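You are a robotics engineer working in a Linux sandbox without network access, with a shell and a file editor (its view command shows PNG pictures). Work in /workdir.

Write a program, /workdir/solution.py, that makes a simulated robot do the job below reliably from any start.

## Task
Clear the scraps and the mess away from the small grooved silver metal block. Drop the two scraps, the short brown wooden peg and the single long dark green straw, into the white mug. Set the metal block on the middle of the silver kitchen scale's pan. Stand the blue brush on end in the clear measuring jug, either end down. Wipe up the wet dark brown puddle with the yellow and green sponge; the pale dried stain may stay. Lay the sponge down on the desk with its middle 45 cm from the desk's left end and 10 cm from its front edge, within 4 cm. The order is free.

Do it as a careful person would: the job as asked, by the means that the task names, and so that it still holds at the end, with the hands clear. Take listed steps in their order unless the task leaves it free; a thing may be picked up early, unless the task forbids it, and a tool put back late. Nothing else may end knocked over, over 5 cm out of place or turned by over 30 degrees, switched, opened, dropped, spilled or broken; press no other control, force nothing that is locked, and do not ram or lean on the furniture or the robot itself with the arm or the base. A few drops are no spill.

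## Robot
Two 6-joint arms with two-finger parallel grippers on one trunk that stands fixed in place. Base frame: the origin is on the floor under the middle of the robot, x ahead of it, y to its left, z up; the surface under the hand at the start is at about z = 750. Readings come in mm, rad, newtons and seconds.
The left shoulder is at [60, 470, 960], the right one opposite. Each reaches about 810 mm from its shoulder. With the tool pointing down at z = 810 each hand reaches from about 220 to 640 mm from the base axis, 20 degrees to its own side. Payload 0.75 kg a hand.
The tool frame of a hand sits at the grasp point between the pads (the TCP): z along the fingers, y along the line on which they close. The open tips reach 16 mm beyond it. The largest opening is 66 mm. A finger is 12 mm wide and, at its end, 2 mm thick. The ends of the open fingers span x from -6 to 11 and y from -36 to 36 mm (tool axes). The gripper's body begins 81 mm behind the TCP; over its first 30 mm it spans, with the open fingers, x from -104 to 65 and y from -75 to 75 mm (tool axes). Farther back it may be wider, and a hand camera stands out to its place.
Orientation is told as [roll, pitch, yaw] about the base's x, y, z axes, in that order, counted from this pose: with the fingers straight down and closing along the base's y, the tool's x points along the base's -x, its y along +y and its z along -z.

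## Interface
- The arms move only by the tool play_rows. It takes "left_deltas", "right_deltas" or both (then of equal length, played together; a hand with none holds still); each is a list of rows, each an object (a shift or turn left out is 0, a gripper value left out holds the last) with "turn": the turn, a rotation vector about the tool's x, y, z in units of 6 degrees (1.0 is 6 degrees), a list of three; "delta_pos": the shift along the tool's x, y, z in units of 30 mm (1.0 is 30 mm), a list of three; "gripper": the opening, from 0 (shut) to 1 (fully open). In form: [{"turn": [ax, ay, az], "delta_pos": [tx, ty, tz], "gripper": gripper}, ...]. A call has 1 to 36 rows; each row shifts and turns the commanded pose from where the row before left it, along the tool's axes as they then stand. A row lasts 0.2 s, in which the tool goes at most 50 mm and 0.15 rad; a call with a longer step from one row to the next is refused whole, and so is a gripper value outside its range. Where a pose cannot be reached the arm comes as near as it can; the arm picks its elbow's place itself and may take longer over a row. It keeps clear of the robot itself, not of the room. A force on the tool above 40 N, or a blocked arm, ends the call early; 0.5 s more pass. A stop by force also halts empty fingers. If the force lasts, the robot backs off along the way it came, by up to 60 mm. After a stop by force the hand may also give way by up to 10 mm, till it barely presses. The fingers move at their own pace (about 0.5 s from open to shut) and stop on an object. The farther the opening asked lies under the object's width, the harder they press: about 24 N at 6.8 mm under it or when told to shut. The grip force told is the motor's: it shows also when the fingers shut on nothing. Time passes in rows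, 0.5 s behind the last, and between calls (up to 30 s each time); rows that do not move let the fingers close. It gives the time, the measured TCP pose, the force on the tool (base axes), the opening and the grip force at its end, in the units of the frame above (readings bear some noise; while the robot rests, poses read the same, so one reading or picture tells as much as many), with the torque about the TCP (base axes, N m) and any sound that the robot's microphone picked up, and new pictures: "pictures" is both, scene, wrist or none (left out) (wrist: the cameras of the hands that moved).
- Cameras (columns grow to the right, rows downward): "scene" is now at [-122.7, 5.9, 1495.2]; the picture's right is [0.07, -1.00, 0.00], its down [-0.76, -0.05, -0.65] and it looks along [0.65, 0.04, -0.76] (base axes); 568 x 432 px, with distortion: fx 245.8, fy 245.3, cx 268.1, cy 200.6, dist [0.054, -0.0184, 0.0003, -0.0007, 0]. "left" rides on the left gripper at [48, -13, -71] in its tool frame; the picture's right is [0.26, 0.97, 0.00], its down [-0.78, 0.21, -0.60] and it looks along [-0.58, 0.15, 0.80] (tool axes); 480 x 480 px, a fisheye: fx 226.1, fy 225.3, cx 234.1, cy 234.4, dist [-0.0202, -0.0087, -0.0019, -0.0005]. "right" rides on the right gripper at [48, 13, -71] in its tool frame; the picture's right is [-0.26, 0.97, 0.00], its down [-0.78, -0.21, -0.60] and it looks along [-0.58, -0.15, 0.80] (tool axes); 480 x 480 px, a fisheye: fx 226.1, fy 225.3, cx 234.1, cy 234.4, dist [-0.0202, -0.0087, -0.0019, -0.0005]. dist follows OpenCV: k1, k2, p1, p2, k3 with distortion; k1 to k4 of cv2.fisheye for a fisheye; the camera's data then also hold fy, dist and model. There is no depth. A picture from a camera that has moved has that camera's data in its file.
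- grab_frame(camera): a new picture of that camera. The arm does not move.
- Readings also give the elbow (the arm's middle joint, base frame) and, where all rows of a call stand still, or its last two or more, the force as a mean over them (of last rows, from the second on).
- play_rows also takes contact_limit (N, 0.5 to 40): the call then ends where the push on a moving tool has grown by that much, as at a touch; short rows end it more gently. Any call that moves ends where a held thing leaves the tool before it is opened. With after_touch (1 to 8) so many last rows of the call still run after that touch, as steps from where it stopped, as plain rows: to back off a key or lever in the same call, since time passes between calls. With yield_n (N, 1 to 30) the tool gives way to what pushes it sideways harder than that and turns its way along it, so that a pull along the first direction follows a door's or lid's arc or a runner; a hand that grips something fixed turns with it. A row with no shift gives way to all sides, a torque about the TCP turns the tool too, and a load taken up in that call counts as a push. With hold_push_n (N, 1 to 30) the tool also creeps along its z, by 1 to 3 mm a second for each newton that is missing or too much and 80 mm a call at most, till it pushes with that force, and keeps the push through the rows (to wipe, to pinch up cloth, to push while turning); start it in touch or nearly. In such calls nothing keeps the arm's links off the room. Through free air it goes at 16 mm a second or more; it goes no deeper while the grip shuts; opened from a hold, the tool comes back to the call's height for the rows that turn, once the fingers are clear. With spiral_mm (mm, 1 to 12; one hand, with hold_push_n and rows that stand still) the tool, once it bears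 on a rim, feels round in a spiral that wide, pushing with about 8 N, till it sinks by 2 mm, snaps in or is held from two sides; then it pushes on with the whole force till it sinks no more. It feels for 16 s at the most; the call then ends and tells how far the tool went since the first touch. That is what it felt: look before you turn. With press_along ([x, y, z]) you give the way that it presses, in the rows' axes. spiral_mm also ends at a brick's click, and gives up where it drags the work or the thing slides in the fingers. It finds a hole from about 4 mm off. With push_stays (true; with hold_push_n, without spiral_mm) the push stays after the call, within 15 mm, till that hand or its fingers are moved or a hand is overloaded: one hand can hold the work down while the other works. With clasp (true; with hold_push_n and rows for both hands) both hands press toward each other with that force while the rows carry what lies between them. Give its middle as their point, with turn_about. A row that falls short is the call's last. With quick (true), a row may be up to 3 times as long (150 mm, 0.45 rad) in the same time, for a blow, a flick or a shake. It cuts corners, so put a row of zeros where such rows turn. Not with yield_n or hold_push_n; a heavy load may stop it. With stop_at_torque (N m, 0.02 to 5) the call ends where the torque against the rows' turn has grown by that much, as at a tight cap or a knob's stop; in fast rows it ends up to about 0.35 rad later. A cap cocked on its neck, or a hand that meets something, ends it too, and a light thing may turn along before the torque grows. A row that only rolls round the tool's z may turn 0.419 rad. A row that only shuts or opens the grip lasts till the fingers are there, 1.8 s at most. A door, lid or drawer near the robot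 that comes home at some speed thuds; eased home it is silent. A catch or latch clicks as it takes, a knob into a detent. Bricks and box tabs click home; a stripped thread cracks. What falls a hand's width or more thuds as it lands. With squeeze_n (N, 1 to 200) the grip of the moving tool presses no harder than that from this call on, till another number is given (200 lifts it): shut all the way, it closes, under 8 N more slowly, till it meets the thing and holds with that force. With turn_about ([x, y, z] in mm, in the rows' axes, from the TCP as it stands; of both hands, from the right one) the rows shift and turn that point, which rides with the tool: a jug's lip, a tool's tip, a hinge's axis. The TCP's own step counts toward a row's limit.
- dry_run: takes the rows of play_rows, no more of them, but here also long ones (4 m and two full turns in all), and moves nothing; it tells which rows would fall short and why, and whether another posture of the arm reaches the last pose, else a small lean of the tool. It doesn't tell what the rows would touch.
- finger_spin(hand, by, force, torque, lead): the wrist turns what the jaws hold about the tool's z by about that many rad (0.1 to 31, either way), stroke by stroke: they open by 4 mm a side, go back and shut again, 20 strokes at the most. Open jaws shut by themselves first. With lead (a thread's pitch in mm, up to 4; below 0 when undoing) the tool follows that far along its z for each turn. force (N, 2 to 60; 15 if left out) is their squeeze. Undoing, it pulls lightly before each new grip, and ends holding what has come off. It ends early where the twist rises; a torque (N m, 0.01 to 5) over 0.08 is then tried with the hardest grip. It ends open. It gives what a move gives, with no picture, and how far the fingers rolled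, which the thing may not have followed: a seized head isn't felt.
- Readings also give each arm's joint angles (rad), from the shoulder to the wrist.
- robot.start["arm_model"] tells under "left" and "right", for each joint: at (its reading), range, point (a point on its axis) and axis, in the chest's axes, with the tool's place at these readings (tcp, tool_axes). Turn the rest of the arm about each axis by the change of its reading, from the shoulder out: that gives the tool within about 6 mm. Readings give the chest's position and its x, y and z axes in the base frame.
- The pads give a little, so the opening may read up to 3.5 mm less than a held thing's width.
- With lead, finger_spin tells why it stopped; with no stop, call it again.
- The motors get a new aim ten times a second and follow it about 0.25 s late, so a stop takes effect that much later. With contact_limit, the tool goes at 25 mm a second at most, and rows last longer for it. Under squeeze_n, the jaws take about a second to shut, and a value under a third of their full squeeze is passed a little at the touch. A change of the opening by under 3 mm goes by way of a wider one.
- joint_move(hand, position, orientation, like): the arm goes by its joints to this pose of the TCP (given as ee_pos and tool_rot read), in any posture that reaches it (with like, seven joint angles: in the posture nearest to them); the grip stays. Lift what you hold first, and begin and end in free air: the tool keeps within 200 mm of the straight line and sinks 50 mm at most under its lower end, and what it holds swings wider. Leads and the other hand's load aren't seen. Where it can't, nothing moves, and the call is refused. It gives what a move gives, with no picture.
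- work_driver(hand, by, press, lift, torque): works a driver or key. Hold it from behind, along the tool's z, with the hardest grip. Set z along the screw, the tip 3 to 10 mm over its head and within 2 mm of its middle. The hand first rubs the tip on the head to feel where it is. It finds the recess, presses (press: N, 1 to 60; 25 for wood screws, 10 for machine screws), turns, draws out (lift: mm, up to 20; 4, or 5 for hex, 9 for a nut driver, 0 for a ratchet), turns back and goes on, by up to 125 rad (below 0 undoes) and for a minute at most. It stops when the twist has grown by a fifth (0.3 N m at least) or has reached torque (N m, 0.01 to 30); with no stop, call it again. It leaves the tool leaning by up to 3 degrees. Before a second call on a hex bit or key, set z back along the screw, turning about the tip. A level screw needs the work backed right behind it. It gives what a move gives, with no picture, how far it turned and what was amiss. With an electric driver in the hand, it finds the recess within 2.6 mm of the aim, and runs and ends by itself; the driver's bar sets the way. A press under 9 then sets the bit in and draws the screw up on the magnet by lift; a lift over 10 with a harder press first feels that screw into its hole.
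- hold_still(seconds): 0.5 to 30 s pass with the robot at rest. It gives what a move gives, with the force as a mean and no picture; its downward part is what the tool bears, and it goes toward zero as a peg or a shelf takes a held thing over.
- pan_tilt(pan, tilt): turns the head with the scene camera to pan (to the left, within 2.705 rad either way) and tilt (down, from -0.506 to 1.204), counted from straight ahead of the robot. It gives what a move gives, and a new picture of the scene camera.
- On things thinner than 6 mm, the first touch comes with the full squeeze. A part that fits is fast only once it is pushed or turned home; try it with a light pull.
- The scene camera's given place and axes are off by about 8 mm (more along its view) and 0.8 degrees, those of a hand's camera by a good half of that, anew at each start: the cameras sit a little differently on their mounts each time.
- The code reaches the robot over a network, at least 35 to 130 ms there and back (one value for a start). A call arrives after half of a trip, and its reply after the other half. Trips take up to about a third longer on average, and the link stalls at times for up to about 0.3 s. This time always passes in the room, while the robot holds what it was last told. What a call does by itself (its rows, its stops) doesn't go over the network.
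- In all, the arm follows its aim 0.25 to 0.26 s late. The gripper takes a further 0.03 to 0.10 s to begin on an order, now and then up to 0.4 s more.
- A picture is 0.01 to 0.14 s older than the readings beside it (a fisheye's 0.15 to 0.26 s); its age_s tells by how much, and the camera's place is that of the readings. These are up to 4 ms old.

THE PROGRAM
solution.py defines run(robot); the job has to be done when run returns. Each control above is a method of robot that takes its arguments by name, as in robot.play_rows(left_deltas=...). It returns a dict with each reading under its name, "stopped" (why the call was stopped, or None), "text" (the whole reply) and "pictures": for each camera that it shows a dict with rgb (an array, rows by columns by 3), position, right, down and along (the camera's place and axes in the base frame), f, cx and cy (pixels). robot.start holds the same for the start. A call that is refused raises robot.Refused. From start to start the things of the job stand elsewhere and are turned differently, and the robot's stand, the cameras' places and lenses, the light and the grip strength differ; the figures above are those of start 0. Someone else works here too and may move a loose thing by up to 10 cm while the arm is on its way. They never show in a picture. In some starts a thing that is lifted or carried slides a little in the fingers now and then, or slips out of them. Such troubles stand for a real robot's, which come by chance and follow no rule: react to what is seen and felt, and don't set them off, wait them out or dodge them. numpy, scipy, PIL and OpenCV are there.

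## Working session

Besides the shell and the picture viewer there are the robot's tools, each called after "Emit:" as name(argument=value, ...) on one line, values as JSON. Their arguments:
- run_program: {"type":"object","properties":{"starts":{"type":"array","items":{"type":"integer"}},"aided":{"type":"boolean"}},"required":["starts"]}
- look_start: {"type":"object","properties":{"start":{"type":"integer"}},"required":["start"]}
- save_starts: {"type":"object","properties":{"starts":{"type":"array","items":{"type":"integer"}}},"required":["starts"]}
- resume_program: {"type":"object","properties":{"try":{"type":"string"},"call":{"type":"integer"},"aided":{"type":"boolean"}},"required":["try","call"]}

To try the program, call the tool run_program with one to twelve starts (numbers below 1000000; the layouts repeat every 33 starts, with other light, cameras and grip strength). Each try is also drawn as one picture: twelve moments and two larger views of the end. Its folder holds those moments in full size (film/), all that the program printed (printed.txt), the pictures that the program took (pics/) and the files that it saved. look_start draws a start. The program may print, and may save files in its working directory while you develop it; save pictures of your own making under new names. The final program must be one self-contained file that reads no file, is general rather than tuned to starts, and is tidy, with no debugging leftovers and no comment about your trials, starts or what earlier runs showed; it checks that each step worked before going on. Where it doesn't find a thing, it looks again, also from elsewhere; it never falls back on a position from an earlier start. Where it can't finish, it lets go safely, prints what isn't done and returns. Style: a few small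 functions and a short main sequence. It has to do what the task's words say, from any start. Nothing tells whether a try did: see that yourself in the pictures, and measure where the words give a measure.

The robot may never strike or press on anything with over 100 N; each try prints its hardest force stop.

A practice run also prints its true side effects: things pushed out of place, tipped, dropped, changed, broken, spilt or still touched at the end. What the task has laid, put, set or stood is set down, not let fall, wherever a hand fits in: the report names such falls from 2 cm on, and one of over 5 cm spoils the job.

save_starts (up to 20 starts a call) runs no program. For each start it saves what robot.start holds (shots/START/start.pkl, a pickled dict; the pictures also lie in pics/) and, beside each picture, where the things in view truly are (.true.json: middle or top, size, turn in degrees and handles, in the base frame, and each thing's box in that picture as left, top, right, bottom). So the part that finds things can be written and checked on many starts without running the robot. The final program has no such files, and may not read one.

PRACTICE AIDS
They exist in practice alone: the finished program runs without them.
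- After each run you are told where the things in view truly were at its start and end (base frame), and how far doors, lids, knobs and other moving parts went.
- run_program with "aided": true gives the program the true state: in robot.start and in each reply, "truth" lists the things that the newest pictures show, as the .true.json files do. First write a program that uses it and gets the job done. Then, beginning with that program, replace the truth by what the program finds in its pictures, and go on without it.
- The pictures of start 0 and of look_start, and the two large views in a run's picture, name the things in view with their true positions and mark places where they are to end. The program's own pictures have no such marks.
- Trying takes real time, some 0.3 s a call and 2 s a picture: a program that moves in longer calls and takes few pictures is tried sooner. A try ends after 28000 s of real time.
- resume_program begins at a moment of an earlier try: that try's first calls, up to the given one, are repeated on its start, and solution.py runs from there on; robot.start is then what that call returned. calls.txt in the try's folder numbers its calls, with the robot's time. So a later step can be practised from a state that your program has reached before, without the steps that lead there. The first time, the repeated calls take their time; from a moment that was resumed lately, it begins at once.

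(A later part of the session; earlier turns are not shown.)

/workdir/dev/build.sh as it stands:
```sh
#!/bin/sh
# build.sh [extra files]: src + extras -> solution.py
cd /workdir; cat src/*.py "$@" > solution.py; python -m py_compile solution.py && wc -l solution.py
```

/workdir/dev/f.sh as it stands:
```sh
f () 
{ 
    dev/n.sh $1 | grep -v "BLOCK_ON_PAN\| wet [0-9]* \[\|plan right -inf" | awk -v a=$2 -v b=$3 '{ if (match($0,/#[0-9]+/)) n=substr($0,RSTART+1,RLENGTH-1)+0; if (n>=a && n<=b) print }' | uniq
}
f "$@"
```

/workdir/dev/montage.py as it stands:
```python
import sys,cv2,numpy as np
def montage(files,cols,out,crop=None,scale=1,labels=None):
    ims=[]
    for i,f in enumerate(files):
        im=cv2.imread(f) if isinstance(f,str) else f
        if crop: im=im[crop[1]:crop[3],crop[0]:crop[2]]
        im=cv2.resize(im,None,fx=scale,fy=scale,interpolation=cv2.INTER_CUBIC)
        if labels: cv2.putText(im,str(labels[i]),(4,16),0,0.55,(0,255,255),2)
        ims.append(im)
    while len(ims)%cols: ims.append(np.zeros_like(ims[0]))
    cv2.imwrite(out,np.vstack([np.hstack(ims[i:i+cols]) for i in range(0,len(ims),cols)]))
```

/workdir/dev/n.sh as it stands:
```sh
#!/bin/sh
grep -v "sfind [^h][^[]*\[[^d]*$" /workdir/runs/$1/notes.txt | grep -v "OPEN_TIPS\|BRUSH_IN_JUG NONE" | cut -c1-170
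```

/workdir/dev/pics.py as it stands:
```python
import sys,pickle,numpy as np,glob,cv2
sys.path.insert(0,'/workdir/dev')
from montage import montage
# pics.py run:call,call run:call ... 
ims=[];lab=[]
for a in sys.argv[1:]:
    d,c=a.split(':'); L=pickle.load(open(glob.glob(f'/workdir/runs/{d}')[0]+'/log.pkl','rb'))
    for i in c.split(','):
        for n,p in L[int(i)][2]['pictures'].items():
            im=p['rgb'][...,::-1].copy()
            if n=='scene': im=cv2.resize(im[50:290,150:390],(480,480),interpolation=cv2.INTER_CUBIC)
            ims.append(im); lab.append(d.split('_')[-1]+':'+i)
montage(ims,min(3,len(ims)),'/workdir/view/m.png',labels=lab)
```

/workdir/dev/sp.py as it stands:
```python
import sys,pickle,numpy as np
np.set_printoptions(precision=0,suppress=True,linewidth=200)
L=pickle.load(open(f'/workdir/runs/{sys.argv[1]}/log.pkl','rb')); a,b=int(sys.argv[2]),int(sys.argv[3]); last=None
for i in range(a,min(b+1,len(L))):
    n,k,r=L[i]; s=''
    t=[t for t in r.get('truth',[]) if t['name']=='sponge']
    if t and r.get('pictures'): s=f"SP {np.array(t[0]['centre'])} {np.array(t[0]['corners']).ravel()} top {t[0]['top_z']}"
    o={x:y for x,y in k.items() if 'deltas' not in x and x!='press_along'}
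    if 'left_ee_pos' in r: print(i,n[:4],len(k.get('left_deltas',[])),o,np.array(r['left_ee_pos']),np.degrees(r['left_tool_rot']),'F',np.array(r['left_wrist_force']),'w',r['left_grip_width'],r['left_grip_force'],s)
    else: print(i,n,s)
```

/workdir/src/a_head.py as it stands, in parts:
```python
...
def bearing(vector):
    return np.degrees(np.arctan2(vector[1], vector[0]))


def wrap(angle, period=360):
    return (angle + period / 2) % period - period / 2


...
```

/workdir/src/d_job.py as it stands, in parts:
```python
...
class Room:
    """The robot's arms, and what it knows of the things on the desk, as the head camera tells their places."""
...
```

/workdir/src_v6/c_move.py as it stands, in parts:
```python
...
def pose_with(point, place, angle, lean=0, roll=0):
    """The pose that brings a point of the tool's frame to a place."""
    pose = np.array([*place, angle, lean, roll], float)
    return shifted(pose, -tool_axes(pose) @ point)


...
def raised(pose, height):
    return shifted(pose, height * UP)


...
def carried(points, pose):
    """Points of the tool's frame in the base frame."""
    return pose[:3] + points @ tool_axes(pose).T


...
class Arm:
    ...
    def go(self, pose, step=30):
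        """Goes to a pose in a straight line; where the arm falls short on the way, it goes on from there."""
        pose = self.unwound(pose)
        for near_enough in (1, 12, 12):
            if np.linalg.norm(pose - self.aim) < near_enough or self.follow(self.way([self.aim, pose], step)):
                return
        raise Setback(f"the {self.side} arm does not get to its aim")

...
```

```bash
cd /workdir; bash dev/f.sh 032_start136 150 245 | cut -c1-140; python dev/sp.py 032_start136 182 243
```

```text
#156 touch left [391.3 471.6 784.4] load low 770.34
#172 touch left [363.5 429.2 768. ] load low 752.05
#175 PICKED sponge left w 43.7 6.2 offset [-14.8  12.7]
   plan left 38.91 [374.9  41.2 778.  -53.7   0.    0. ] room 18.91 
   plan left 29.2 [343. 233. 778.   0.   0.   0.] room 14.0 
#183 touch left [328.2 253.1 768.5] load low 739.56
   #189 wet 0
#195 touch left [358.8  65.9 771.1] load low 742.78
   #203 share 10.23
   #205 share 10.18
#209 touch left [361.5  64.2 772.2] load low 756.18
   #218 share 9.41
   #220 share 9.89
#224 touch left [362.5  64.2 772.3] load low 756.28
   #233 share 9.75
   #235 share 10.14
#239 touch left [362.7  64.7 772.2] load low 756.17
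PRINT #239 the sponge sticks between the fingers
   #242 sfind BRUSH_IN_JUG  [649.2  69.6 750. ] 164.8 0.7 d [36.2  8.9]
   #242 wet 0
#242 SURVEY t 425.8 ['block', 'standing brush'] wet 0 block off [5.2 8.6 0. ]
182 play 10 {'hold_push_n': 2} [328. 253. 769.] [-1. -1.  0.] F [0. 0. 9.] w 38.4 7.5 
183 play 10 {'hold_push_n': 2} [328. 253. 768.] [-1. -1.  0.] F [ 3. -3.  8.] w 37.8 8.8 
184 play 36 {'hold_push_n': 2} [325. 266. 770.] [-0. -0.  0.] F [-9.  8.  5.] w 33.0 10.2 
185 play 36 {'hold_push_n': 2} [325. 266. 769.] [ 0. -0.  0.] F [-9.  9.  6.] w 33.3 9.4 
186 play 10 {'hold_push_n': 2} [330. 312. 768.] [-1. -1. -0.] F [  8. -16.   7.] w 38.5 12.0 
187 play 9 {} [321. 326. 914.] [1. 1. 0.] F [  1.   1. -10.] w 37.8 7.7 
188 play 9 {} [353.  77. 924.] [  0.   0. -53.] F [-10.  16.  -3.] w 37.8 7.6 
189 pan_ 0 {'pan': 0.3, 'tilt': 0.92} [353.  76. 924.] [  0.  -0. -53.] F [-12.  16.  -2.] w 37.8 8.0 SP [354.  69. 918.] [403.  44. 911. 365. 119. 910. 305.  95. 925. 343.  19. 927.] top 939.0
190 play 2 {} [354.  73. 869.] [  0.  -1. -54.] F [ 3. -3.  4.] w 37.8 7.8 
191 play 5 {} [354.  72. 808.] [  0.  -1. -54.] F [ 2. -3.  6.] w 37.8 8.3 
192 play 2 {} [357.  68. 787.] [  0.   0. -54.] F [-11.  15.   4.] w 37.8 7.5 
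193 play 10 {'hold_push_n': 2} [358.  67. 774.] [  0.  -0. -54.] F [-6.  7.  5.] w 37.8 7.7 
194 play 10 {'hold_push_n': 2} [359.  66. 771.] [  0.  -0. -54.] F [-6.  6.  8.] w 37.9 8.2 
195 play 10 {'hold_push_n': 2} [359.  66. 771.] [  0.  -0. -54.] F [-5.  7.  8.] w 37.9 8.0 
196 play 1 {} [358.  67. 771.] [  0.   0. -54.] F [-3.  2.  0.] w 37.9 8.6 
197 play 1 {} [358.  68. 771.] [  0.   1. -54.] F [-6.  6. -1.] w 37.9 8.0 
198 play 1 {} [357.  70. 772.] [  0.   1. -54.] F [-3.  4. -4.] w 37.8 8.2 
199 play 1 {} [356.  71. 772.] [  0.   1. -54.] F [-2.  1. -5.] w 37.8 7.9 
200 play 1 {} [355.  72. 772.] [  0.   2. -54.] F [ 1. -1. -8.] w 37.8 8.0 
201 play 1 {} [355.  72. 774.] [  0.   2. -54.] F [ 3. -4. -9.] w 37.8 7.9 
202 play 3 {'squeeze_n': 200} [354.  72. 775.] [  0.   2. -54.] F [ 1. -1. -7.] w 65.9 0.4 
203 grab_frame SP [355.  64. 766.] [399.  34. 779. 366. 117. 754. 310.  94. 779. 344.  11. 779.] top 782.0
204 play 7 {} [357.  72. 837.] [  0.   2. -54.] F [-1.  1. -9.] w 65.9 0.3 
205 grab_frame SP [358.  63. 828.] [403.  33. 839. 367. 116. 817. 312.  93. 817. 348.  10. 839.] top 845.0
206 play 4 {} [361.  64. 818.] [  0.  -0. -54.] F [ 2. -3.  4.] w 65.9 0.3 
207 play 10 {'hold_push_n': 4} [361.  64. 787.] [  0.  -1. -54.] F [ 2. -4.  5.] w 65.9 0.3 
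208 play 10 {'hold_push_n': 4} [362.  64. 772.] [  0.  -1. -54.] F [ 1. -1. 11.] w 65.8 0.1 
209 play 10 {'hold_push_n': 4} [362.  64. 772.] [  0.  -1. -54.] F [ 1. -1. 10.] w 65.8 0.0 
210 play 1 {} [361.  65. 772.] [  0.  -0. -54.] F [ 7. -9.  2.] w 65.8 0.1 
211 play 1 {} [361.  65. 772.] [  0.  -0. -53.] F [ 10. -15.  -2.] w 65.8 0.0 
212 play 1 {} [358.  69. 772.] [  0.   1. -54.] F [ 4. -5. -3.] w 65.9 0.4 
213 play 1 {} [358.  70. 772.] [  0.   1. -54.] F [ 4. -6. -6.] w 65.9 0.2 
214 play 1 {} [357.  71. 772.] [  0.   2. -54.] F [ 2. -6. -8.] w 65.9 0.2 
215 play 1 {} [356.  72. 774.] [  0.   2. -53.] F [  5.  -8. -10.] w 65.9 0.2 
216 play 1 {} [356.  72. 777.] [  0.   2. -53.] F [ 5. -8. -7.] w 65.9 0.1 
217 play 3 {'squeeze_n': 200} [356.  72. 777.] [  0.   2. -53.] F [ 4. -6. -8.] w 65.9 0.4 
218 grab_frame SP [357.  63. 770.] [403.  34. 780. 366. 117. 759. 311.  92. 760. 348.   9. 781.] top 788.0
219 play 7 {} [357.  72. 839.] [  0.   3. -53.] F [-1.  2. -9.] w 65.9 0.2 
220 grab_frame SP [358.  63. 832.] [405.  34. 842. 367. 117. 822. 312.  92. 822. 350.   9. 843.] top 850.0
221 play 4 {} [362.  65. 822.] [  0.  -0. -54.] F [ 3. -3.  5.] w 65.9 0.6 
222 play 10 {'hold_push_n': 4} [362.  64. 791.] [  0.  -1. -54.] F [ 2. -3.  5.] w 65.9 0.2 
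223 play 10 {'hold_push_n': 4} [363.  64. 772.] [  0.  -1. -54.] F [ 3. -5. 14.] w 65.8 0.0 
224 play 10 {'hold_push_n': 4} [362.  64. 772.] [  0.  -1. -54.] F [-2.  3. 10.] w 65.8 0.0 
225 play 1 {} [362.  65. 772.] [  0.  -1. -54.] F [ 6. -6.  3.] w 65.7 0.0 
226 play 1 {} [361.  67. 772.] [  0.   0. -53.] F [ 3. -4. -1.] w 65.9 0.0 
227 play 1 {} [361.  68. 772.] [  0.   1. -54.] F [ 6. -8. -2.] w 65.9 0.2 
228 play 1 {} [359.  70. 772.] [  0.   1. -54.] F [-1.  2. -5.] w 65.9 0.3 
229 play 1 {} [358.  71. 773.] [  0.   2. -54.] F [-2.  2. -6.] w 65.9 0.2 
230 play 1 {} [358.  72. 773.] [  0.   2. -54.] F [ 4. -4. -9.] w 65.9 0.2 
231 play 1 {} [357.  73. 776.] [  0.   2. -54.] F [ 2. -3. -9.] w 65.9 0.7 
232 play 3 {'squeeze_n': 200} [358.  72. 777.] [  0.   2. -54.] F [  3.  -3. -10.] w 65.9 0.0 
233 grab_frame SP [358.  63. 770.] [404.  34. 780. 367. 117. 759. 312.  93. 760. 349.  10. 781.] top 788.0
234 play 7 {} [358.  73. 840.] [  0.   3. -53.] F [-0.  1. -9.] w 65.9 0.5 
235 grab_frame SP [359.  64. 833.] [406.  35. 843. 367. 118. 823. 313.  93. 823. 351.  10. 843.] top 851.0
236 play 4 {} [363.  65. 822.] [  0.  -0. -54.] F [ 2. -4.  6.] w 65.9 0.0 
237 play 10 {'hold_push_n': 4} [363.  65. 791.] [  0.  -0. -54.] F [ 2. -2.  6.] w 65.9 0.1 
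238 play 10 {'hold_push_n': 4} [363.  65. 772.] [  0.  -1. -54.] F [-4.  4. 14.] w 65.8 0.0 
239 play 10 {'hold_push_n': 4} [363.  65. 772.] [  0.  -1. -54.] F [-2.  3. 10.] w 65.8 0.3 
240 play 4 {} [358.  73. 821.] [  0.   3. -53.] F [-2.  2. -9.] w 65.9 0.3 
241 play 20 {} [ 248.  599. 1071.] [-1. -0. -0.] F [-7. -4. -8.] w 65.9 0.1 
242 pan_ 0 {'pan': 0.3, 'tilt': 0.92} [ 247.  600. 1072.] [-1. -0.  0.] F [-6. -6. -8.] w 65.9 0.3 SP [ 242.  608. 1070.] [ 291.  630. 1079.  201.  644. 1060.  192.  585. 1061.  282.  571. 1080.] top 1089.0
243 pan_ 0 {'pan': 0.6, 'tilt': 0.8} [ 248.  600. 1073.] [-1. -1.  0.] F [-3. -3. -3.] w 65.9 0.0 SP [ 242.  608. 1071.] [ 292.  631. 1080.  202.  644. 1061.  193.  585. 1062.  283.  572. 1081.] top 1090.0
```

```bash
cd /workdir; python dev/pics.py 032_start134:237,239 032_start136:203,205,218 031_start142:187
```

```text
(no output)
```

View /workdir/view/m.png

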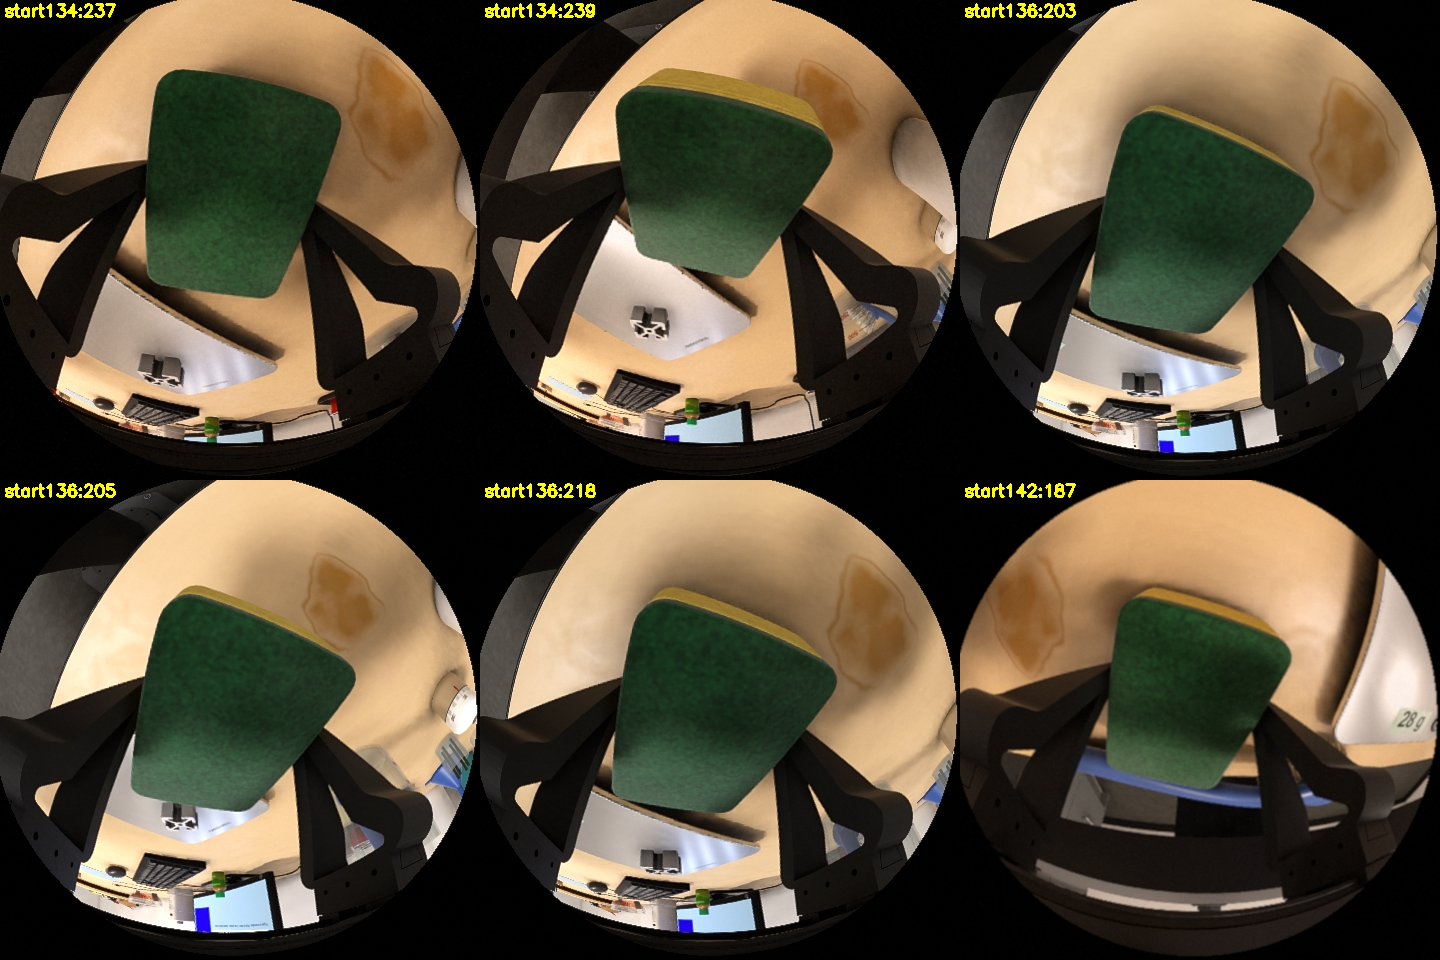

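```bash
cd /workdir; cat > dev/x8.py <<'E'
import builtins
def resumed(robot):
    st = dict(robot.start); st.setdefault("chest position", [0, 0, 960])
    st["arm_model"] = {s: {"point": [None, [60, y, 0]]} for s, y in (("left", 470), ("right", -470))}
    robot.start = st
    return Room(robot)
def sp(robot, tag):
    r = robot.grab_frame(camera="left"); t = [t for t in r["truth"] if t["name"] == "sponge"]
    k = np.array(t[0]["corners"]); d = k[1] - k[0]; a = bearing(d) + (0 if np.hypot(*d[:2]) > 75 else 90)
    builtins.print(tag, "hand", ARM.position, "w", ARM.opening, ARM.squeeze, "sponge", t[0]["centre"], "top", t[0]["top_z"], "yaw-hand %.0f" % wrap(a - ARM.aim[3], 180), "z", k[:, 2])
def turned(arm, d, point=np.array([2.5, 0, 10.])):
    return pose_with(point, carried(point, BASE), *(BASE[3:] + d))
def _run(robot):
    global ARM, BASE
    room = resumed(robot); ARM = arm = room.left
    arm.held = "sponge"
    sp(robot, "start")
    exec(STRAT)
    arm.go(raised(arm.aim, 50), step=10)
    sp(robot, "risen")
E
cat > dev/st.sh <<'E'
#!/bin/bash
# st.sh 'python code' : builds x8 with that strategy
cd /workdir; printf 'STRAT = """\n%s\n"""\n' "$1" > dev/strat.py; sh dev/build.sh dev/hook.py dev/${2:-x8}.py dev/strat.py
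E
bash dev/st.sh '
arm.rise(4); arm.release(); sp(robot, "open"); BASE = arm.aim.copy()
for lean in (20, -20, 0):
    arm.go(turned(arm, [0, lean, 0])); sp(robot, f"lean {lean}")
'
```

```text
1305 solution.py
```

Emit:
resume_program(try="032_start136", call=195, aided=true)

```text
start 136: the program crashed; ended at 372 s after 10 calls; force stops 0; side effects: sponge is still touched; picture: runs/033_start136/film.png
truly, at the start (base frame, mm): dowel middle [414.0, 25.0, 754.0], turned -90.0 degrees; mug middle [480.0, 299.0, 797.0], turned -3.0 degrees; long drinking straw middle [369.0, 218.0, 753.0], turned 20.0 degrees; aluminium offcut middle [408.0, 86.0, 760.0], turned -51.0 degrees; kitchen scale pan top [448.0, -110.0, 768.0], turned -90.0 degrees; dish brush middle [290.0, 60.0, 770.0], turned -90.0 degrees; measuring jug middle [583.0, 73.0, 822.0], turned -165.0 degrees; sponge middle [377.0, 451.0, 766.0]; desk front strip top [390.0, -450.0, 750.0], turned -90.0 degrees; kitchen scale tare button middle [344.0, -165.0, 769.0], slid to -0.0 (shut 0.0, open 2.0); kitchen scale middle [430.0, -110.0, 759.0], turned -90.0 degrees
truly, at the end (base frame, mm): mug middle [480.0, 299.0, 797.0], turned -3.0 degrees; aluminium offcut middle [450.0, -101.0, 778.0], turned -44.0 degrees; kitchen scale pan top [448.0, -110.0, 768.0], turned -90.0 degrees; dish brush middle [561.0, 74.0, 866.0], turned -21.0 degrees; measuring jug middle [583.0, 73.0, 822.0], turned -165.0 degrees; sponge middle [355.0, 63.0, 766.0]; desk front strip top [390.0, -450.0, 750.0], turned -90.0 degrees; kitchen scale middle [430.0, -110.0, 759.0], turned -90.0 degrees; kitchen scale tare button middle [344.0, -165.0, 769.0], slid to -0.0 (shut 0.0, open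 2.0); kitchen timer middle [590.0, 250.0, 767.0], turned -90.0 degrees; dial middle [590.0, 250.0, 798.0], turned to 0.0 degrees (shut 0.0, open 355.0); top desk pedestal drawer middle [533.0, 180.0, 503.0], slid to 0.0 (shut 0.0, open 455.0); short stirring straw middle [738.0, 238.0, 794.0], turned -90.0 degrees; short stirring straw middle [738.0, 262.0, 794.0], turned -90.0 degrees; control key middle [555.0, -368.0, 770.0], slid to -0.0 (shut 0.0, open 3.0); function key middle [564.0, -393.0, 770.0], slid to -0.0 (shut 0.0, open 3.0)
truly, parts that move: kitchen scale tare button slides from 0 (shut) to 2 (open) mm: -0 at the start, -0 to -0 on the way, -0 at the end; control key slides from 0 (shut) to 3 (open) mm: -0 at the start, -0 to -0 on the way, -0 at the end; function key slides from 0 (shut) to 3 (open) mm: -0 at the start, -0 to -0 on the way, -0 at the end; alt key slides from 0 (shut) to 3 (open) mm: -0 at the start, -0 to -0 on the way, -0 at the end; dial turns from 0 (shut) to 355 (open) degrees: 0 at the start, 0 to 0 on the way, 0 at the end; top desk pedestal drawer slides from 0 (shut) to 455 (open) mm: 0 at the start, 0 to 0 on the way, 0 at the end; caps lock key slides from 0 (shut) to 3 (open) mm: -0 at the start, -0 to -0 on the way, -0 at the end; tab key slides from 0 (shut) to 3 (open) mm: -0 at the start, -0 to -0 on the way, -0 at the end
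start hand [358.8  65.9 771.2] w 37.9 8.7 sponge [357.0, 59.0, 767.0] top 786.0 yaw-hand -11 z [758. 756. 778. 778.]
open hand [355.1  71.9 774.3] w 65.9 0.3 sponge [355.0, 63.0, 766.0] top 782.0 yaw-hand -14 z [779. 753. 779. 779.]
Traceback (most recent call last):
  File "solution.py", line 1275, in run
    _run(spy)
    ~~~~^^^^^
  File "solution.py", line 1296, in _run
    exec(STRAT)
    ~~~~^^^^^^^
  File "<string>", line 5, in <module>
  File "solution.py", line 1290, in turned
    return pose_with(point, carried(point, BASE), *(BASE[3:] + d))
                                           ^^^^
NameError: name 'BASE' is not defined
```

Emit:
resume_program(try="032_start134", call=228, aided=true)

```text
start 134: the program crashed; ended at 464 s after 10 calls; force stops 0; side effects: none; picture: runs/034_start134/film.png
truly, at the start (base frame, mm): dowel middle [364.0, 25.0, 754.0], turned -90.0 degrees; mug middle [436.0, 251.0, 797.0], turned 84.0 degrees; long drinking straw middle [319.0, 218.0, 753.0], turned 20.0 degrees; aluminium offcut middle [340.0, 113.0, 760.0], turned 97.0 degrees; kitchen scale pan top [398.0, -110.0, 768.0], turned -90.0 degrees; dish brush middle [240.0, 60.0, 770.0], turned -90.0 degrees; measuring jug middle [598.0, 67.0, 822.0], turned -79.0 degrees; sponge middle [356.0, 450.0, 766.0]; desk front strip top [340.0, -450.0, 750.0], turned -90.0 degrees; kitchen scale middle [380.0, -110.0, 759.0], turned -90.0 degrees; kitchen scale tare button middle [294.0, -165.0, 769.0], slid to -0.0 (shut 0.0, open 2.0); dial middle [540.0, 250.0, 798.0], turned to 0.0 degrees (shut 0.0, open 355.0); kitchen timer middle [540.0, 250.0, 767.0], turned -90.0 degrees
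truly, at the end (base frame, mm): mug middle [436.0, 251.0, 797.0], turned 84.0 degrees; aluminium offcut middle [396.0, -105.0, 778.0], turned 45.0 degrees; kitchen scale pan top [398.0, -110.0, 768.0], turned -90.0 degrees; dish brush middle [586.0, 127.0, 867.0], turned -76.0 degrees; measuring jug middle [598.0, 67.0, 822.0], turned -79.0 degrees; sponge middle [313.0, 62.0, 766.0]; desk front strip top [340.0, -450.0, 750.0], turned -90.0 degrees; kitchen scale middle [380.0, -110.0, 759.0], turned -90.0 degrees; kitchen scale tare button middle [294.0, -165.0, 769.0], slid to -0.0 (shut 0.0, open 2.0); kitchen timer middle [540.0, 250.0, 767.0], turned -90.0 degrees; dial middle [540.0, 250.0, 798.0], turned to 0.0 degrees (shut 0.0, open 355.0); control key middle [505.0, -368.0, 770.0], slid to -0.0 (shut 0.0, open 3.0); function key middle [514.0, -393.0, 770.0], slid to -0.0 (shut 0.0, open 3.0); alt key middle [522.0, -415.0, 770.0], slid to -0.0 (shut 0.0, open 3.0); short stirring straw middle [688.0, 238.0, 794.0], turned -90.0 degrees; shift key middle [525.0, -368.0, 771.0], slid to -0.0 (shut 0.0, open 3.0)
truly, parts that move: kitchen scale tare button slides from 0 (shut) to 2 (open) mm: -0 at the start, -0 to -0 on the way, -0 at the end; dial turns from 0 (shut) to 355 (open) degrees: 0 at the start, 0 to 0 on the way, 0 at the end; control key slides from 0 (shut) to 3 (open) mm: -0 at the start, -0 to -0 on the way, -0 at the end; function key slides from 0 (shut) to 3 (open) mm: -0 at the start, -0 to -0 on the way, -0 at the end; alt key slides from 0 (shut) to 3 (open) mm: -0 at the start, -0 to -0 on the way, -0 at the end; shift key slides from 0 (shut) to 3 (open) mm: -0 at the start, -0 to -0 on the way, -0 at the end; letter z key slides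 from 0 (shut) to 3 (open) mm: -0 at the start, -0 to -0 on the way, -0 at the end; letter x key slides from 0 (shut) to 3 (open) mm: -0 at the start, -0 to -0 on the way, -0 at the end
start hand [317.3  48.3 778.1] w 34.6 8.8 sponge [318.0, 53.0, 767.0] top 783.0 yaw-hand 4 z [755. 754. 753. 779.]
open hand [312.7  56.6 781.8] w 66.1 0.0 sponge [313.0, 62.0, 766.0] top 782.0 yaw-hand 4 z [767. 753. 767. 753.]
Traceback (most recent call last):
  File "solution.py", line 1275, in run
    _run(spy)
    ~~~~^^^^^
  File "solution.py", line 1296, in _run
    exec(STRAT)
    ~~~~^^^^^^^
  File "<string>", line 5, in <module>
  File "solution.py", line 1290, in turned
    return pose_with(point, carried(point, BASE), *(BASE[3:] + d))
                                           ^^^^
NameError: name 'BASE' is not defined
```

```bash
cd /workdir && ls && ls dev src && wc -l src/*.py && cat dev/build.sh dev/st.sh dev/x8.py dev/hook.py
```

```text
__pycache__
dev
pics
runs
shots
solution.py
src
src_v1
src_v2
src_v3
src_v4
src_v5
src_v6
start0
view
dev:
align.py
align2.py
base.py
build.sh
chk1.py
chk10.py
chk2.py
chk3.py
chk4.py
chk5.py
chk6.py
chk7.py
chk8.py
chk9.py
crop.py
exp1.py
exp2.py
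exp3.py
exp4.py
exp5.py
exp6.py
f.sh
fake.py
geo.py
hook.py
kin.py
lib.py
montage.py
n.sh
pics.py
poses.pkl
ref.pkl
s.sh
show.py
sol.py
sp.py
st.sh
strat.py
t_edge.py
t_f2.py
t_f3.py
t_false.py
t_jug.py
t_jug2.py
t_lat.py
t_peg.py
t_peg2.py
t_peg3.py
t_plan.py
t_plan2.py
t_reach.py
t_scene.py
t_up.py
t_up2.py
t_wrist.py
x1.py
x2.py
x3.py
x4.py
x5.py
x6.py
x7.py
x8.py

src:
a_head.py
b_see.py
c_move.py
d_job.py
   51 src/a_head.py
  341 src/b_see.py
  269 src/c_move.py
  552 src/d_job.py
 1213 total
#!/bin/sh
# build.sh [extra files]: src + extras -> solution.py
cd /workdir; cat src/*.py "$@" > solution.py; python -m py_compile solution.py && wc -l solution.py
#!/bin/bash
# st.sh 'python code' : builds x8 with that strategy
cd /workdir; printf 'STRAT = """\n%s\n"""\n' "$1" > dev/strat.py; sh dev/build.sh dev/hook.py dev/${2:-x8}.py dev/strat.py
import builtins
def resumed(robot):
    st = dict(robot.start); st.setdefault("chest position", [0, 0, 960])
    st["arm_model"] = {s: {"point": [None, [60, y, 0]]} for s, y in (("left", 470), ("right", -470))}
    robot.start = st
    return Room(robot)
def sp(robot, tag):
    r = robot.grab_frame(camera="left"); t = [t for t in r["truth"] if t["name"] == "sponge"]
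    k = np.array(t[0]["corners"]); d = k[1] - k[0]; a = bearing(d) + (0 if np.hypot(*d[:2]) > 75 else 90)
    builtins.print(tag, "hand", ARM.position, "w", ARM.opening, ARM.squeeze, "sponge", t[0]["centre"], "top", t[0]["top_z"], "yaw-hand %.0f" % wrap(a - ARM.aim[3], 180), "z", k[:, 2])
def turned(arm, d, point=np.array([2.5, 0, 10.])):
    return pose_with(point, carried(point, BASE), *(BASE[3:] + d))
def _run(robot):
    global ARM, BASE
    room = resumed(robot); ARM = arm = room.left
    arm.held = "sponge"
    sp(robot, "start")
    exec(STRAT)
    arm.go(raised(arm.aim, 50), step=10)
    sp(robot, "risen")


# ---- development hooks
import pickle, os, time as _time
np.set_printoptions(precision=1, suppress=True, linewidth=200)
LOG = []
NOTES = []
def note(*a):
    NOTES.append(" ".join(str(round(float(x), 2)) if isinstance(x, (float, np.floating)) else str(x) for x in a))
class Spy:
    n = 0
    def __init__(s, robot):
        s.r = robot; s.start = robot.start; s.Refused = robot.Refused; LOG.append(("start", {}, robot.start))
    def __getattr__(s, name):
        def call(**k):
            r = getattr(s.r, name)(**k); Spy.n += 1; LOG.append((name, k, r))
            if r.get("stopped"): note(f"#{s.n} STOP", r["stopped"][:150])
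            for key in r:
                if "out of reach" in key: note(f"#{s.n} SHORT", key[:5], r[key])
                if "leant" in key: note(f"#{s.n} LEANT", key)
            for line in r["text"].split("\n"):
                if "sound" in line.lower() or "heard" in line.lower(): note(f"#{s.n} SOUND", line[:150])
            return r
        return call
_NAMES = {id(m): n for n, m in MODELS.items()}
_NAMES[id(CLOSE_MODELS['peg'])] = 'peg'
_NAMES.update({id(v): k for k, v in list(globals().items()) if isinstance(v, Model)})
_find = find
def find(view, model, near=None, *a, **k):
    f = _find(view, model._replace(least=-9), near, *a, **k)
    name = _NAMES.get(id(model), "hanging")
    ok = f.score >= model.least
    note(f"   #{Spy.n}", "wfind" if view.close else "sfind", name, "" if ok else "NONE", f.at, f.angle, f.score, *(("d", f.at[:2] - near[:2]) if near is not None else ()))
    return f if ok else None
def _wrap(owner, name, after):
    get, put = (owner.get, owner.__setitem__) if isinstance(owner, dict) else (lambda n: getattr(owner, n), lambda n, v: setattr(owner, n, v))
    old = get(name)
    def new(*a, **k):
        r = old(*a, **k); after(r, *a, **k); return r
    put(name, new)
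_G = globals()
_wrap(Arm, "touch_down", lambda r, arm, *a: note(f"#{Spy.n} touch", arm.side, arm.position, "load low", float((arm.position + np.vstack([FINGER_TIPS, arm.load]) @ arm.axes.T)[:, 2].min())))
_drawing = [0]
_pd = plan_drawing
def plan_drawing(*a):
    _drawing[0] = 1
    try: r = _pd(*a)
    finally: _drawing[0] = 0
    note("   DRAW", a[2], r.merit, r.poses[0], r.detail[1]); return r
_wrap(Arm, "choose", lambda r, arm, o, shape, posts: _drawing[0] or note("   plan", arm.side, r.merit, r.poses[0], "room", float(min(clearance(carried(shape, p), posts) for p in r.poses)), np.array(r.detail) if isinstance(r.detail, Grasp) else ""))
_wrap(Room, "survey", lambda r, room: note(f"#{Spy.n} SURVEY t", LOG[-1][2]["t"], sorted(set(room.things) - set(FIXTURES)), "wet", len(room.wet), *(("block off", room.things["block"].at - pan_middle(room.things["scale"])) if "block" in room.things and room.things["block"].at[2] > 760 else ()), *(("sponge off", (room.things["sponge"].at - sponge_goal(room.things["desk's corner"]))[:2]) if room.wiped and "sponge" in room.things else ())))
_wrap(_G, "pick", lambda r, room, arm, name: note(f"#{Spy.n} PICKED", name, arm.side, "w", arm.opening, arm.squeeze, "offset", arm.offsets[-1]))
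_wrap(_G, "wet_places", lambda r, view: note(f"   #{Spy.n} wet", len(r), *((r.min(0)[:2], r.max(0)[:2]) if len(r) else ())))
_wrap(_G, "sponge_share", lambda r, view: note(f"   #{Spy.n} share", float(r) * 100))
_run = run
def run(robot):
    spy = Spy(robot)
    import builtins
    globals()["print"] = lambda *a: (note("PRINT", f"#{spy.n}", *a), builtins.print(f"#{spy.n}", *a))
    t = _time.process_time()
    try:
        _run(spy)
    finally:
        note("cpu", _time.process_time() - t)
        pickle.dump(LOG, open("log.pkl", "wb")); open("notes.txt", "w").write("\n".join(NOTES) + "\n")
```

```bash
cd /workdir && cat src/a_head.py src/c_move.py
```

```text
"""Tidies the desk: scraps into the mug, block onto the scale, brush into the jug, puddle wiped, sponge laid down.

The head camera finds the things and checks each result; a hand's own camera guides the last
centimetres.  Lengths are in mm and angles in degrees, in the base frame, unless told otherwise.
"""
from collections import namedtuple
from copy import copy
from functools import partial

import cv2
import numpy as np
from scipy import ndimage
from scipy.spatial.transform import Rotation

DESK = 750.0
RIM = 94.0  # the mug's height
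UP = np.array([0.0, 0.0, 1.0])
WORK_AREA = ((190, 720), (-330, 590))


def ramp(value, low, high):
    """0 at low, 1 at high, and straight in between."""
    return np.clip((value - low) / (high - low), 0, 1)


def heading(angle):
    return np.array([np.cos(np.radians(angle)), np.sin(np.radians(angle)), 0.0])


def bearing(vector):
    return np.degrees(np.arctan2(vector[1], vector[0]))


def wrap(angle, period=360):
    return (angle + period / 2) % period - period / 2


def gap(a, b):
    """The level distance of two points."""
    return np.hypot(a[0] - b[0], a[1] - b[1])


def turn_about_z(angle):
    return Rotation.from_euler("z", angle, degrees=True).as_matrix()


def grid(*axes):
    """Every combination of the given values, one a row."""
    return np.stack(np.meshgrid(*axes, indexing="ij"), -1).reshape(-1, len(axes)).astype(float)


# ---------------------------------------------------------------- moving
# A pose is (x, y, z, angle, lean, roll): the fingers close across the heading angle, lean toward it and roll about it.

OPEN = 66.0
FULL_SQUEEZE = 200
NOTHING = np.zeros((0, 3))
DOWNWARD = np.diag([-1.0, 1.0, -1.0])  # the tool's axes when its angles are all 0
Plan = namedtuple("Plan", "merit poses detail")


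class Setback(Exception):
    """A step did not go as it should."""


def tool_axes(pose):
    return Rotation.from_euler("ZXY", [pose[3], pose[5], -pose[4]], degrees=True).as_matrix() @ DOWNWARD


def pose_with(point, place, angle, lean=0, roll=0):
    """The pose that brings a point of the tool's frame to a place."""
    pose = np.array([*place, angle, lean, roll], float)
    return shifted(pose, -tool_axes(pose) @ point)


def shifted(pose, shift):
    return np.array(pose, float) + [*shift, 0, 0, 0]


def raised(pose, height):
    return shifted(pose, height * UP)


def subdivided(poses, shift, turn):
    """Poses along the lines from the first pose through the others, at most that shift and that turn apart."""
    way = []
    for start, end in zip(poses, poses[1:]):
        count = max(np.linalg.norm((end - start)[:3]) / shift, np.linalg.norm((end - start)[3:]) / turn, 1)
        way += list(np.linspace(start, end, int(np.ceil(count)) + 1)[1:])
    return way


def hand_points(opening):
    """Points on the fingers, their rail, the two cameras and the wrist, in the tool's frame."""
    fingers = [(x, side * (opening / 2 + thick), z) for side in (1, -1)
               for z, thick, ends in ((16, 3, (-5, 10)), (0, 11, (-11, 13)), (-25, 21, (-18, 17)), (-55, 28, (-26, 20)))
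               for x in ends]
    return np.vstack([fingers, grid([-35, 28], [-75, -50, -25, 0, 25, 50, 75], [-77]), grid([-104, -70], [-22, 22], [-81, -125]),
                      grid([65], [-28, 0, 28], [-64, -90]), circle(50, -130, 8), circle(45, -200, 8)])


OPEN_HAND = hand_points(OPEN)


def carried(points, pose):
    """Points of the tool's frame in the base frame."""
    return pose[:3] + points @ tool_axes(pose).T


def clearance(points, posts):
    """How far points keep from upright posts, each (x, y, radius, top)."""
    beside = np.linalg.norm(points[:, None, :2] - posts[:, :2], axis=-1) - posts[:, 2]
    return np.maximum(beside, points[:, None, 2] - posts[:, 3]).min()


class Arm:
    """One arm. Its soft joints trail their aim, so the aim is taken up anew wherever the hand has come down to rest."""
    LINK, HAND, BEND, SWIVEL = 303.0, 200.0, 115.0, 163.0
    EASY_REACH, FULL_REACH = 560.0, 588.0  # of the wrist; near the full reach, friction reads as a great force
    STAND_FRONT, STAND_TOP = 162.0, 878.0

    def __init__(self, robot, side):
        self.robot, self.side = robot, side
        self.shoulder = np.add(robot.start["chest position"], robot.start["arm_model"][side]["point"][1])
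        self.rest = np.array([250, 600 if side == "left" else -450, 1080, 0, 0, 0], float)
        self.mount, self.mount_score = None, 0
        self.offsets = []
        self.held, self.load, self.picked_at = None, NOTHING, None
        self.read(robot.start)
        self.aim_where_it_is()

    def read(self, reply):
        self.position = np.array(reply[self.side + "_ee_pos"], float)
        self.axes = Rotation.from_euler("xyz", reply[self.side + "_tool_rot"]).as_matrix() @ DOWNWARD
        self.opening = reply[self.side + "_grip_width"]
        self.squeeze = reply[self.side + "_grip_force"]

    def holds(self):
        return self.held is not None and self.opening > 2 and self.squeeze > 1.5

    def offset(self):
        """From a place as the head camera tells it to the same place as this arm reads it, learnt at each grasp."""
        return np.array([*np.median(self.offsets or [[0, 0]], 0), 0])

    def aim_where_it_is(self):
        angle, roll, pitch = Rotation.from_matrix(self.axes @ DOWNWARD).as_euler("ZXY", degrees=True)
        self.aim, self.aim_axes = self.unwound([*self.position, angle, -pitch, roll]), self.axes

    def to_wrist(self, pose):
        return pose[:3] - self.HAND * tool_axes(pose)[:, 2] - self.shoulder

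    def swivel(self, pose):
        """How far the hand is turned from the way that the arm points."""
        return wrap(pose[3] - bearing(self.to_wrist(pose)))

    def unwound(self, pose):
        """The same pose, with its angle within half a turn of the way that the arm points."""
        pose = np.array(pose, float)
        pose[3] = bearing(self.to_wrist(pose)) + self.swivel(pose)
        return pose

    def wrist_angles(self, pose):
        """How far the wrist is bent, how far the forearm is twisted to bend it that way, and how far the hand is spun."""
        wrist = self.to_wrist(pose)
        distance, waist = np.linalg.norm(wrist), bearing(wrist)
        slope = np.arcsin(wrist[2] / distance) - np.arccos(min(distance / 2 / self.LINK, 1))
        forearm, (_, jaws, fingers) = np.cos(slope) * heading(waist) + np.sin(slope) * UP, tool_axes(pose).T
        hinge = np.cross(forearm, fingers)
        hinge /= np.linalg.norm(hinge)
        return np.degrees(np.arccos(np.clip([forearm @ fingers, hinge @ heading(waist + 90), hinge @ jaws], -1, 1)))

    def within_reach(self, pose):
        """The nearest pose that doesn't overstretch, overbend or overwind the arm, and is clear of the robot's stand."""
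        wrist = self.to_wrist(pose)
        waist = bearing(wrist)
        reach = np.interp(pose[2], [DESK + 110, DESK + 210], [self.FULL_REACH, self.EASY_REACH])
        excess = np.hypot(*wrist[:2]) - np.sqrt(reach ** 2 - wrist[2] ** 2)
        pose = shifted(pose, -max(excess, 0) * heading(waist))
        while self.wrist_angles(pose)[0] > self.BEND and np.hypot(*self.to_wrist(pose)[:2]) > 200:
            pose = shifted(pose, -3 * heading(waist))
        pose[3] = np.clip(pose[3], waist - self.SWIVEL, waist + self.SWIVEL)
        x, _, z = carried(OPEN_HAND, pose).T
        pose[0] += np.max(self.STAND_FRONT - x - np.maximum(z - self.STAND_TOP, 0), initial=0)
        return pose

    def strain(self, pose):
        """0 for an easy pose, more near the arm's limits or with the wrist stretched out, and infinite beyond them."""
        distance = np.linalg.norm(self.to_wrist(pose))
        if not 170 < distance < self.FULL_REACH or abs(self.swivel(pose)) > self.SWIVEL - 8:
            return np.inf
        bend, twist, spin = self.wrist_angles(pose)
        if not 14 < bend < self.BEND or twist > 140 or spin > self.SWIVEL:
            return np.inf
        cramp = gap(self.within_reach(self.unwound(pose)), pose)
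        return 12 * ramp(distance, 550, self.FULL_REACH) + 12 * ramp(bend, 26, 14) + 8 * ramp(twist, 90, 140) + cramp

    def choose(self, options, shape, posts):
        """Of options, each (cost, poses, detail), the one that is easiest and leaves most room, as a plan."""
        def plan(cost, poses, detail):
            cost += max(self.strain(pose) for pose in poses)
            room = min(clearance(carried(shape, pose), posts) for pose in poses) if np.isfinite(cost) else 0
            return Plan(min(room, 30) + 2 * min(room, 10) - cost, poses, detail)
        return max((plan(*option) for option in options), key=lambda candidate: candidate.merit)

    def within_limits(self, plan):
        if not np.isfinite(plan.merit):
            raise Setback(f"the {self.side} arm does not reach that far")
        return plan

    def way(self, poses, step):
        """Poses along the lines from the first pose through the others, in steps that the arm can follow."""
        return subdivided(poses[:1] + [self.within_reach(pose) for pose in subdivided(poses, step, 6)], 45, 8)

    def play(self, rows, **options):
        """Tells whether the arm got through all the rows."""
        try:
            reply = self.robot.play_rows(**{self.side + "_deltas": rows}, **options)
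        except self.robot.Refused as refusal:
            reply = {**self.robot.hold_still(seconds=0.5), "stopped": f"refused a move: {refusal}"}
        self.read(reply)
        short = "out of reach" in reply["text"]
        if short or reply["stopped"]:
            self.aim_where_it_is()
        if reply["stopped"] and not self.false_alarm(reply["stopped"]):
            raise Setback(f"the {self.side} arm was {reply['stopped']}")
        return not (short or reply["stopped"])

    def false_alarm(self, stop):
        """A soft thing that gives way may be told as lost, and the friction of an outstretched arm as a push."""
        stretched = np.linalg.norm(self.to_wrist(self.aim)) > self.EASY_REACH and self.position[2] > DESK + 50
        return self.holds() if "left the tool" in stop else stretched and "force on the tool" in stop

    def row_to(self, pose):
        turn = Rotation.from_matrix(self.aim_axes.T @ tool_axes(pose)).as_rotvec(degrees=True)
        shift = (pose - self.aim)[:3] @ self.aim_axes
        self.aim, self.aim_axes = pose, tool_axes(pose)
        return {"turn": list(turn / 6), "delta_pos": list(shift / 30)}

    def follow(self, way, **options):
        return all(self.play([self.row_to(pose) for pose in way[first:first + 36]], **options)
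                   for first in range(0, len(way), 36))

    def go(self, pose, step=30):
        """Goes to a pose in a straight line; where the arm falls short on the way, it goes on from there."""
        pose = self.unwound(pose)
        for near_enough in (1, 12, 12):
            if np.linalg.norm(pose - self.aim) < near_enough or self.follow(self.way([self.aim, pose], step)):
                return
        raise Setback(f"the {self.side} arm does not get to its aim")

    def ease(self, pose):
        """Goes down slowly, which is when friction is least fickle."""
        self.go(pose, step=14)
        self.aim = np.array([*self.position, *self.aim[3:]])

    def settle(self, pose):
        self.go(raised(pose, max(self.aim[2] - pose[2], 28)))
        self.ease(pose)

    def press(self, force, way):
        """Follows the way while the hand sinks till it pushes down with that force."""
        self.follow(way, hold_push_n=force, press_along=list(-UP @ self.aim_axes))
        self.aim = np.array([*self.position, *self.aim[3:]])

    def touch_down(self, force):
        for _ in range(8):
            height = self.position[2]
            self.press(force, [self.aim] * 10)
            if height - self.position[2] < 1.5 * force:
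                return
        raise Setback(f"the {self.side} hand feels nothing under it")

    def rise(self, height):
        """Takes the push off the hand and lifts it by so little, step by step, as friction holds it back at first."""
        top = self.position[2] + height
        self.go(raised(self.aim, height + 4), step=8)
        for _ in range(10):
            if self.position[2] < top - 1.5:
                self.go(raised(self.aim, top - self.position[2]), step=8)
        self.aim = np.array([*self.position, *self.aim[3:]])

    def grip(self, opening, squeeze=FULL_SQUEEZE):
        any(self.play([{"gripper": opening / OPEN}, {}, {}], squeeze_n=squeeze) for _ in range(3))

    def release(self, opening=OPEN):
        self.held, self.load = None, NOTHING
        self.grip(opening)

    def look(self):
        """The hand camera's view. Where the open finger tips show well, they tell how the camera sits on its mount."""
        view = View(self.robot.grab_frame(camera=self.side)["pictures"][self.side])
        in_tool = view.told_in(self.position, self.axes)
        tips = find(in_tool, OPEN_TIPS, (0, 0, 16), 9, depth=1.5) if self.opening > OPEN - 1 else None
        if tips and tips.score > self.mount_score:
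            self.mount, self.mount_score = in_tool.position - tips.at + 16 * UP, tips.score
        if self.mount_score:
            view.position = self.position + self.axes @ self.mount
        return view

    def shape(self):
        return np.vstack([hand_points(self.opening), self.load])

    def travel(self, pose, posts):
        """Rises as far as the things in the way need, and goes over to the pose or to above it."""
        pose, shape, posts = self.unwound(pose), self.shape(), np.vstack([posts, [0, 0, 2000, DESK + 25]])
        for height in np.arange(DESK, 1250, 20):
            start, end = (raised(corner, max(height - corner[2], 0)) for corner in (self.aim, pose))
            if all(clearance(carried(shape, passing), posts) > 55 for passing in [start] + self.way([start, end], 20)):
                break
        self.go(start, step=20)
        self.go(end)

    def unfold(self):
        """Goes to the rest pose by the joints, which frees an arm that has wound itself up."""
        joints = self.robot.start[self.side + "_joint angles"]
        try:
            self.read(self.robot.joint_move(hand=self.side, position=list(self.rest[:3]), orientation=[0, 0, 0], like=joints))
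        except self.robot.Refused as refusal:
            raise Setback(f"the {self.side} arm does not get back: {refusal}") from refusal
        self.aim_where_it_is()
```

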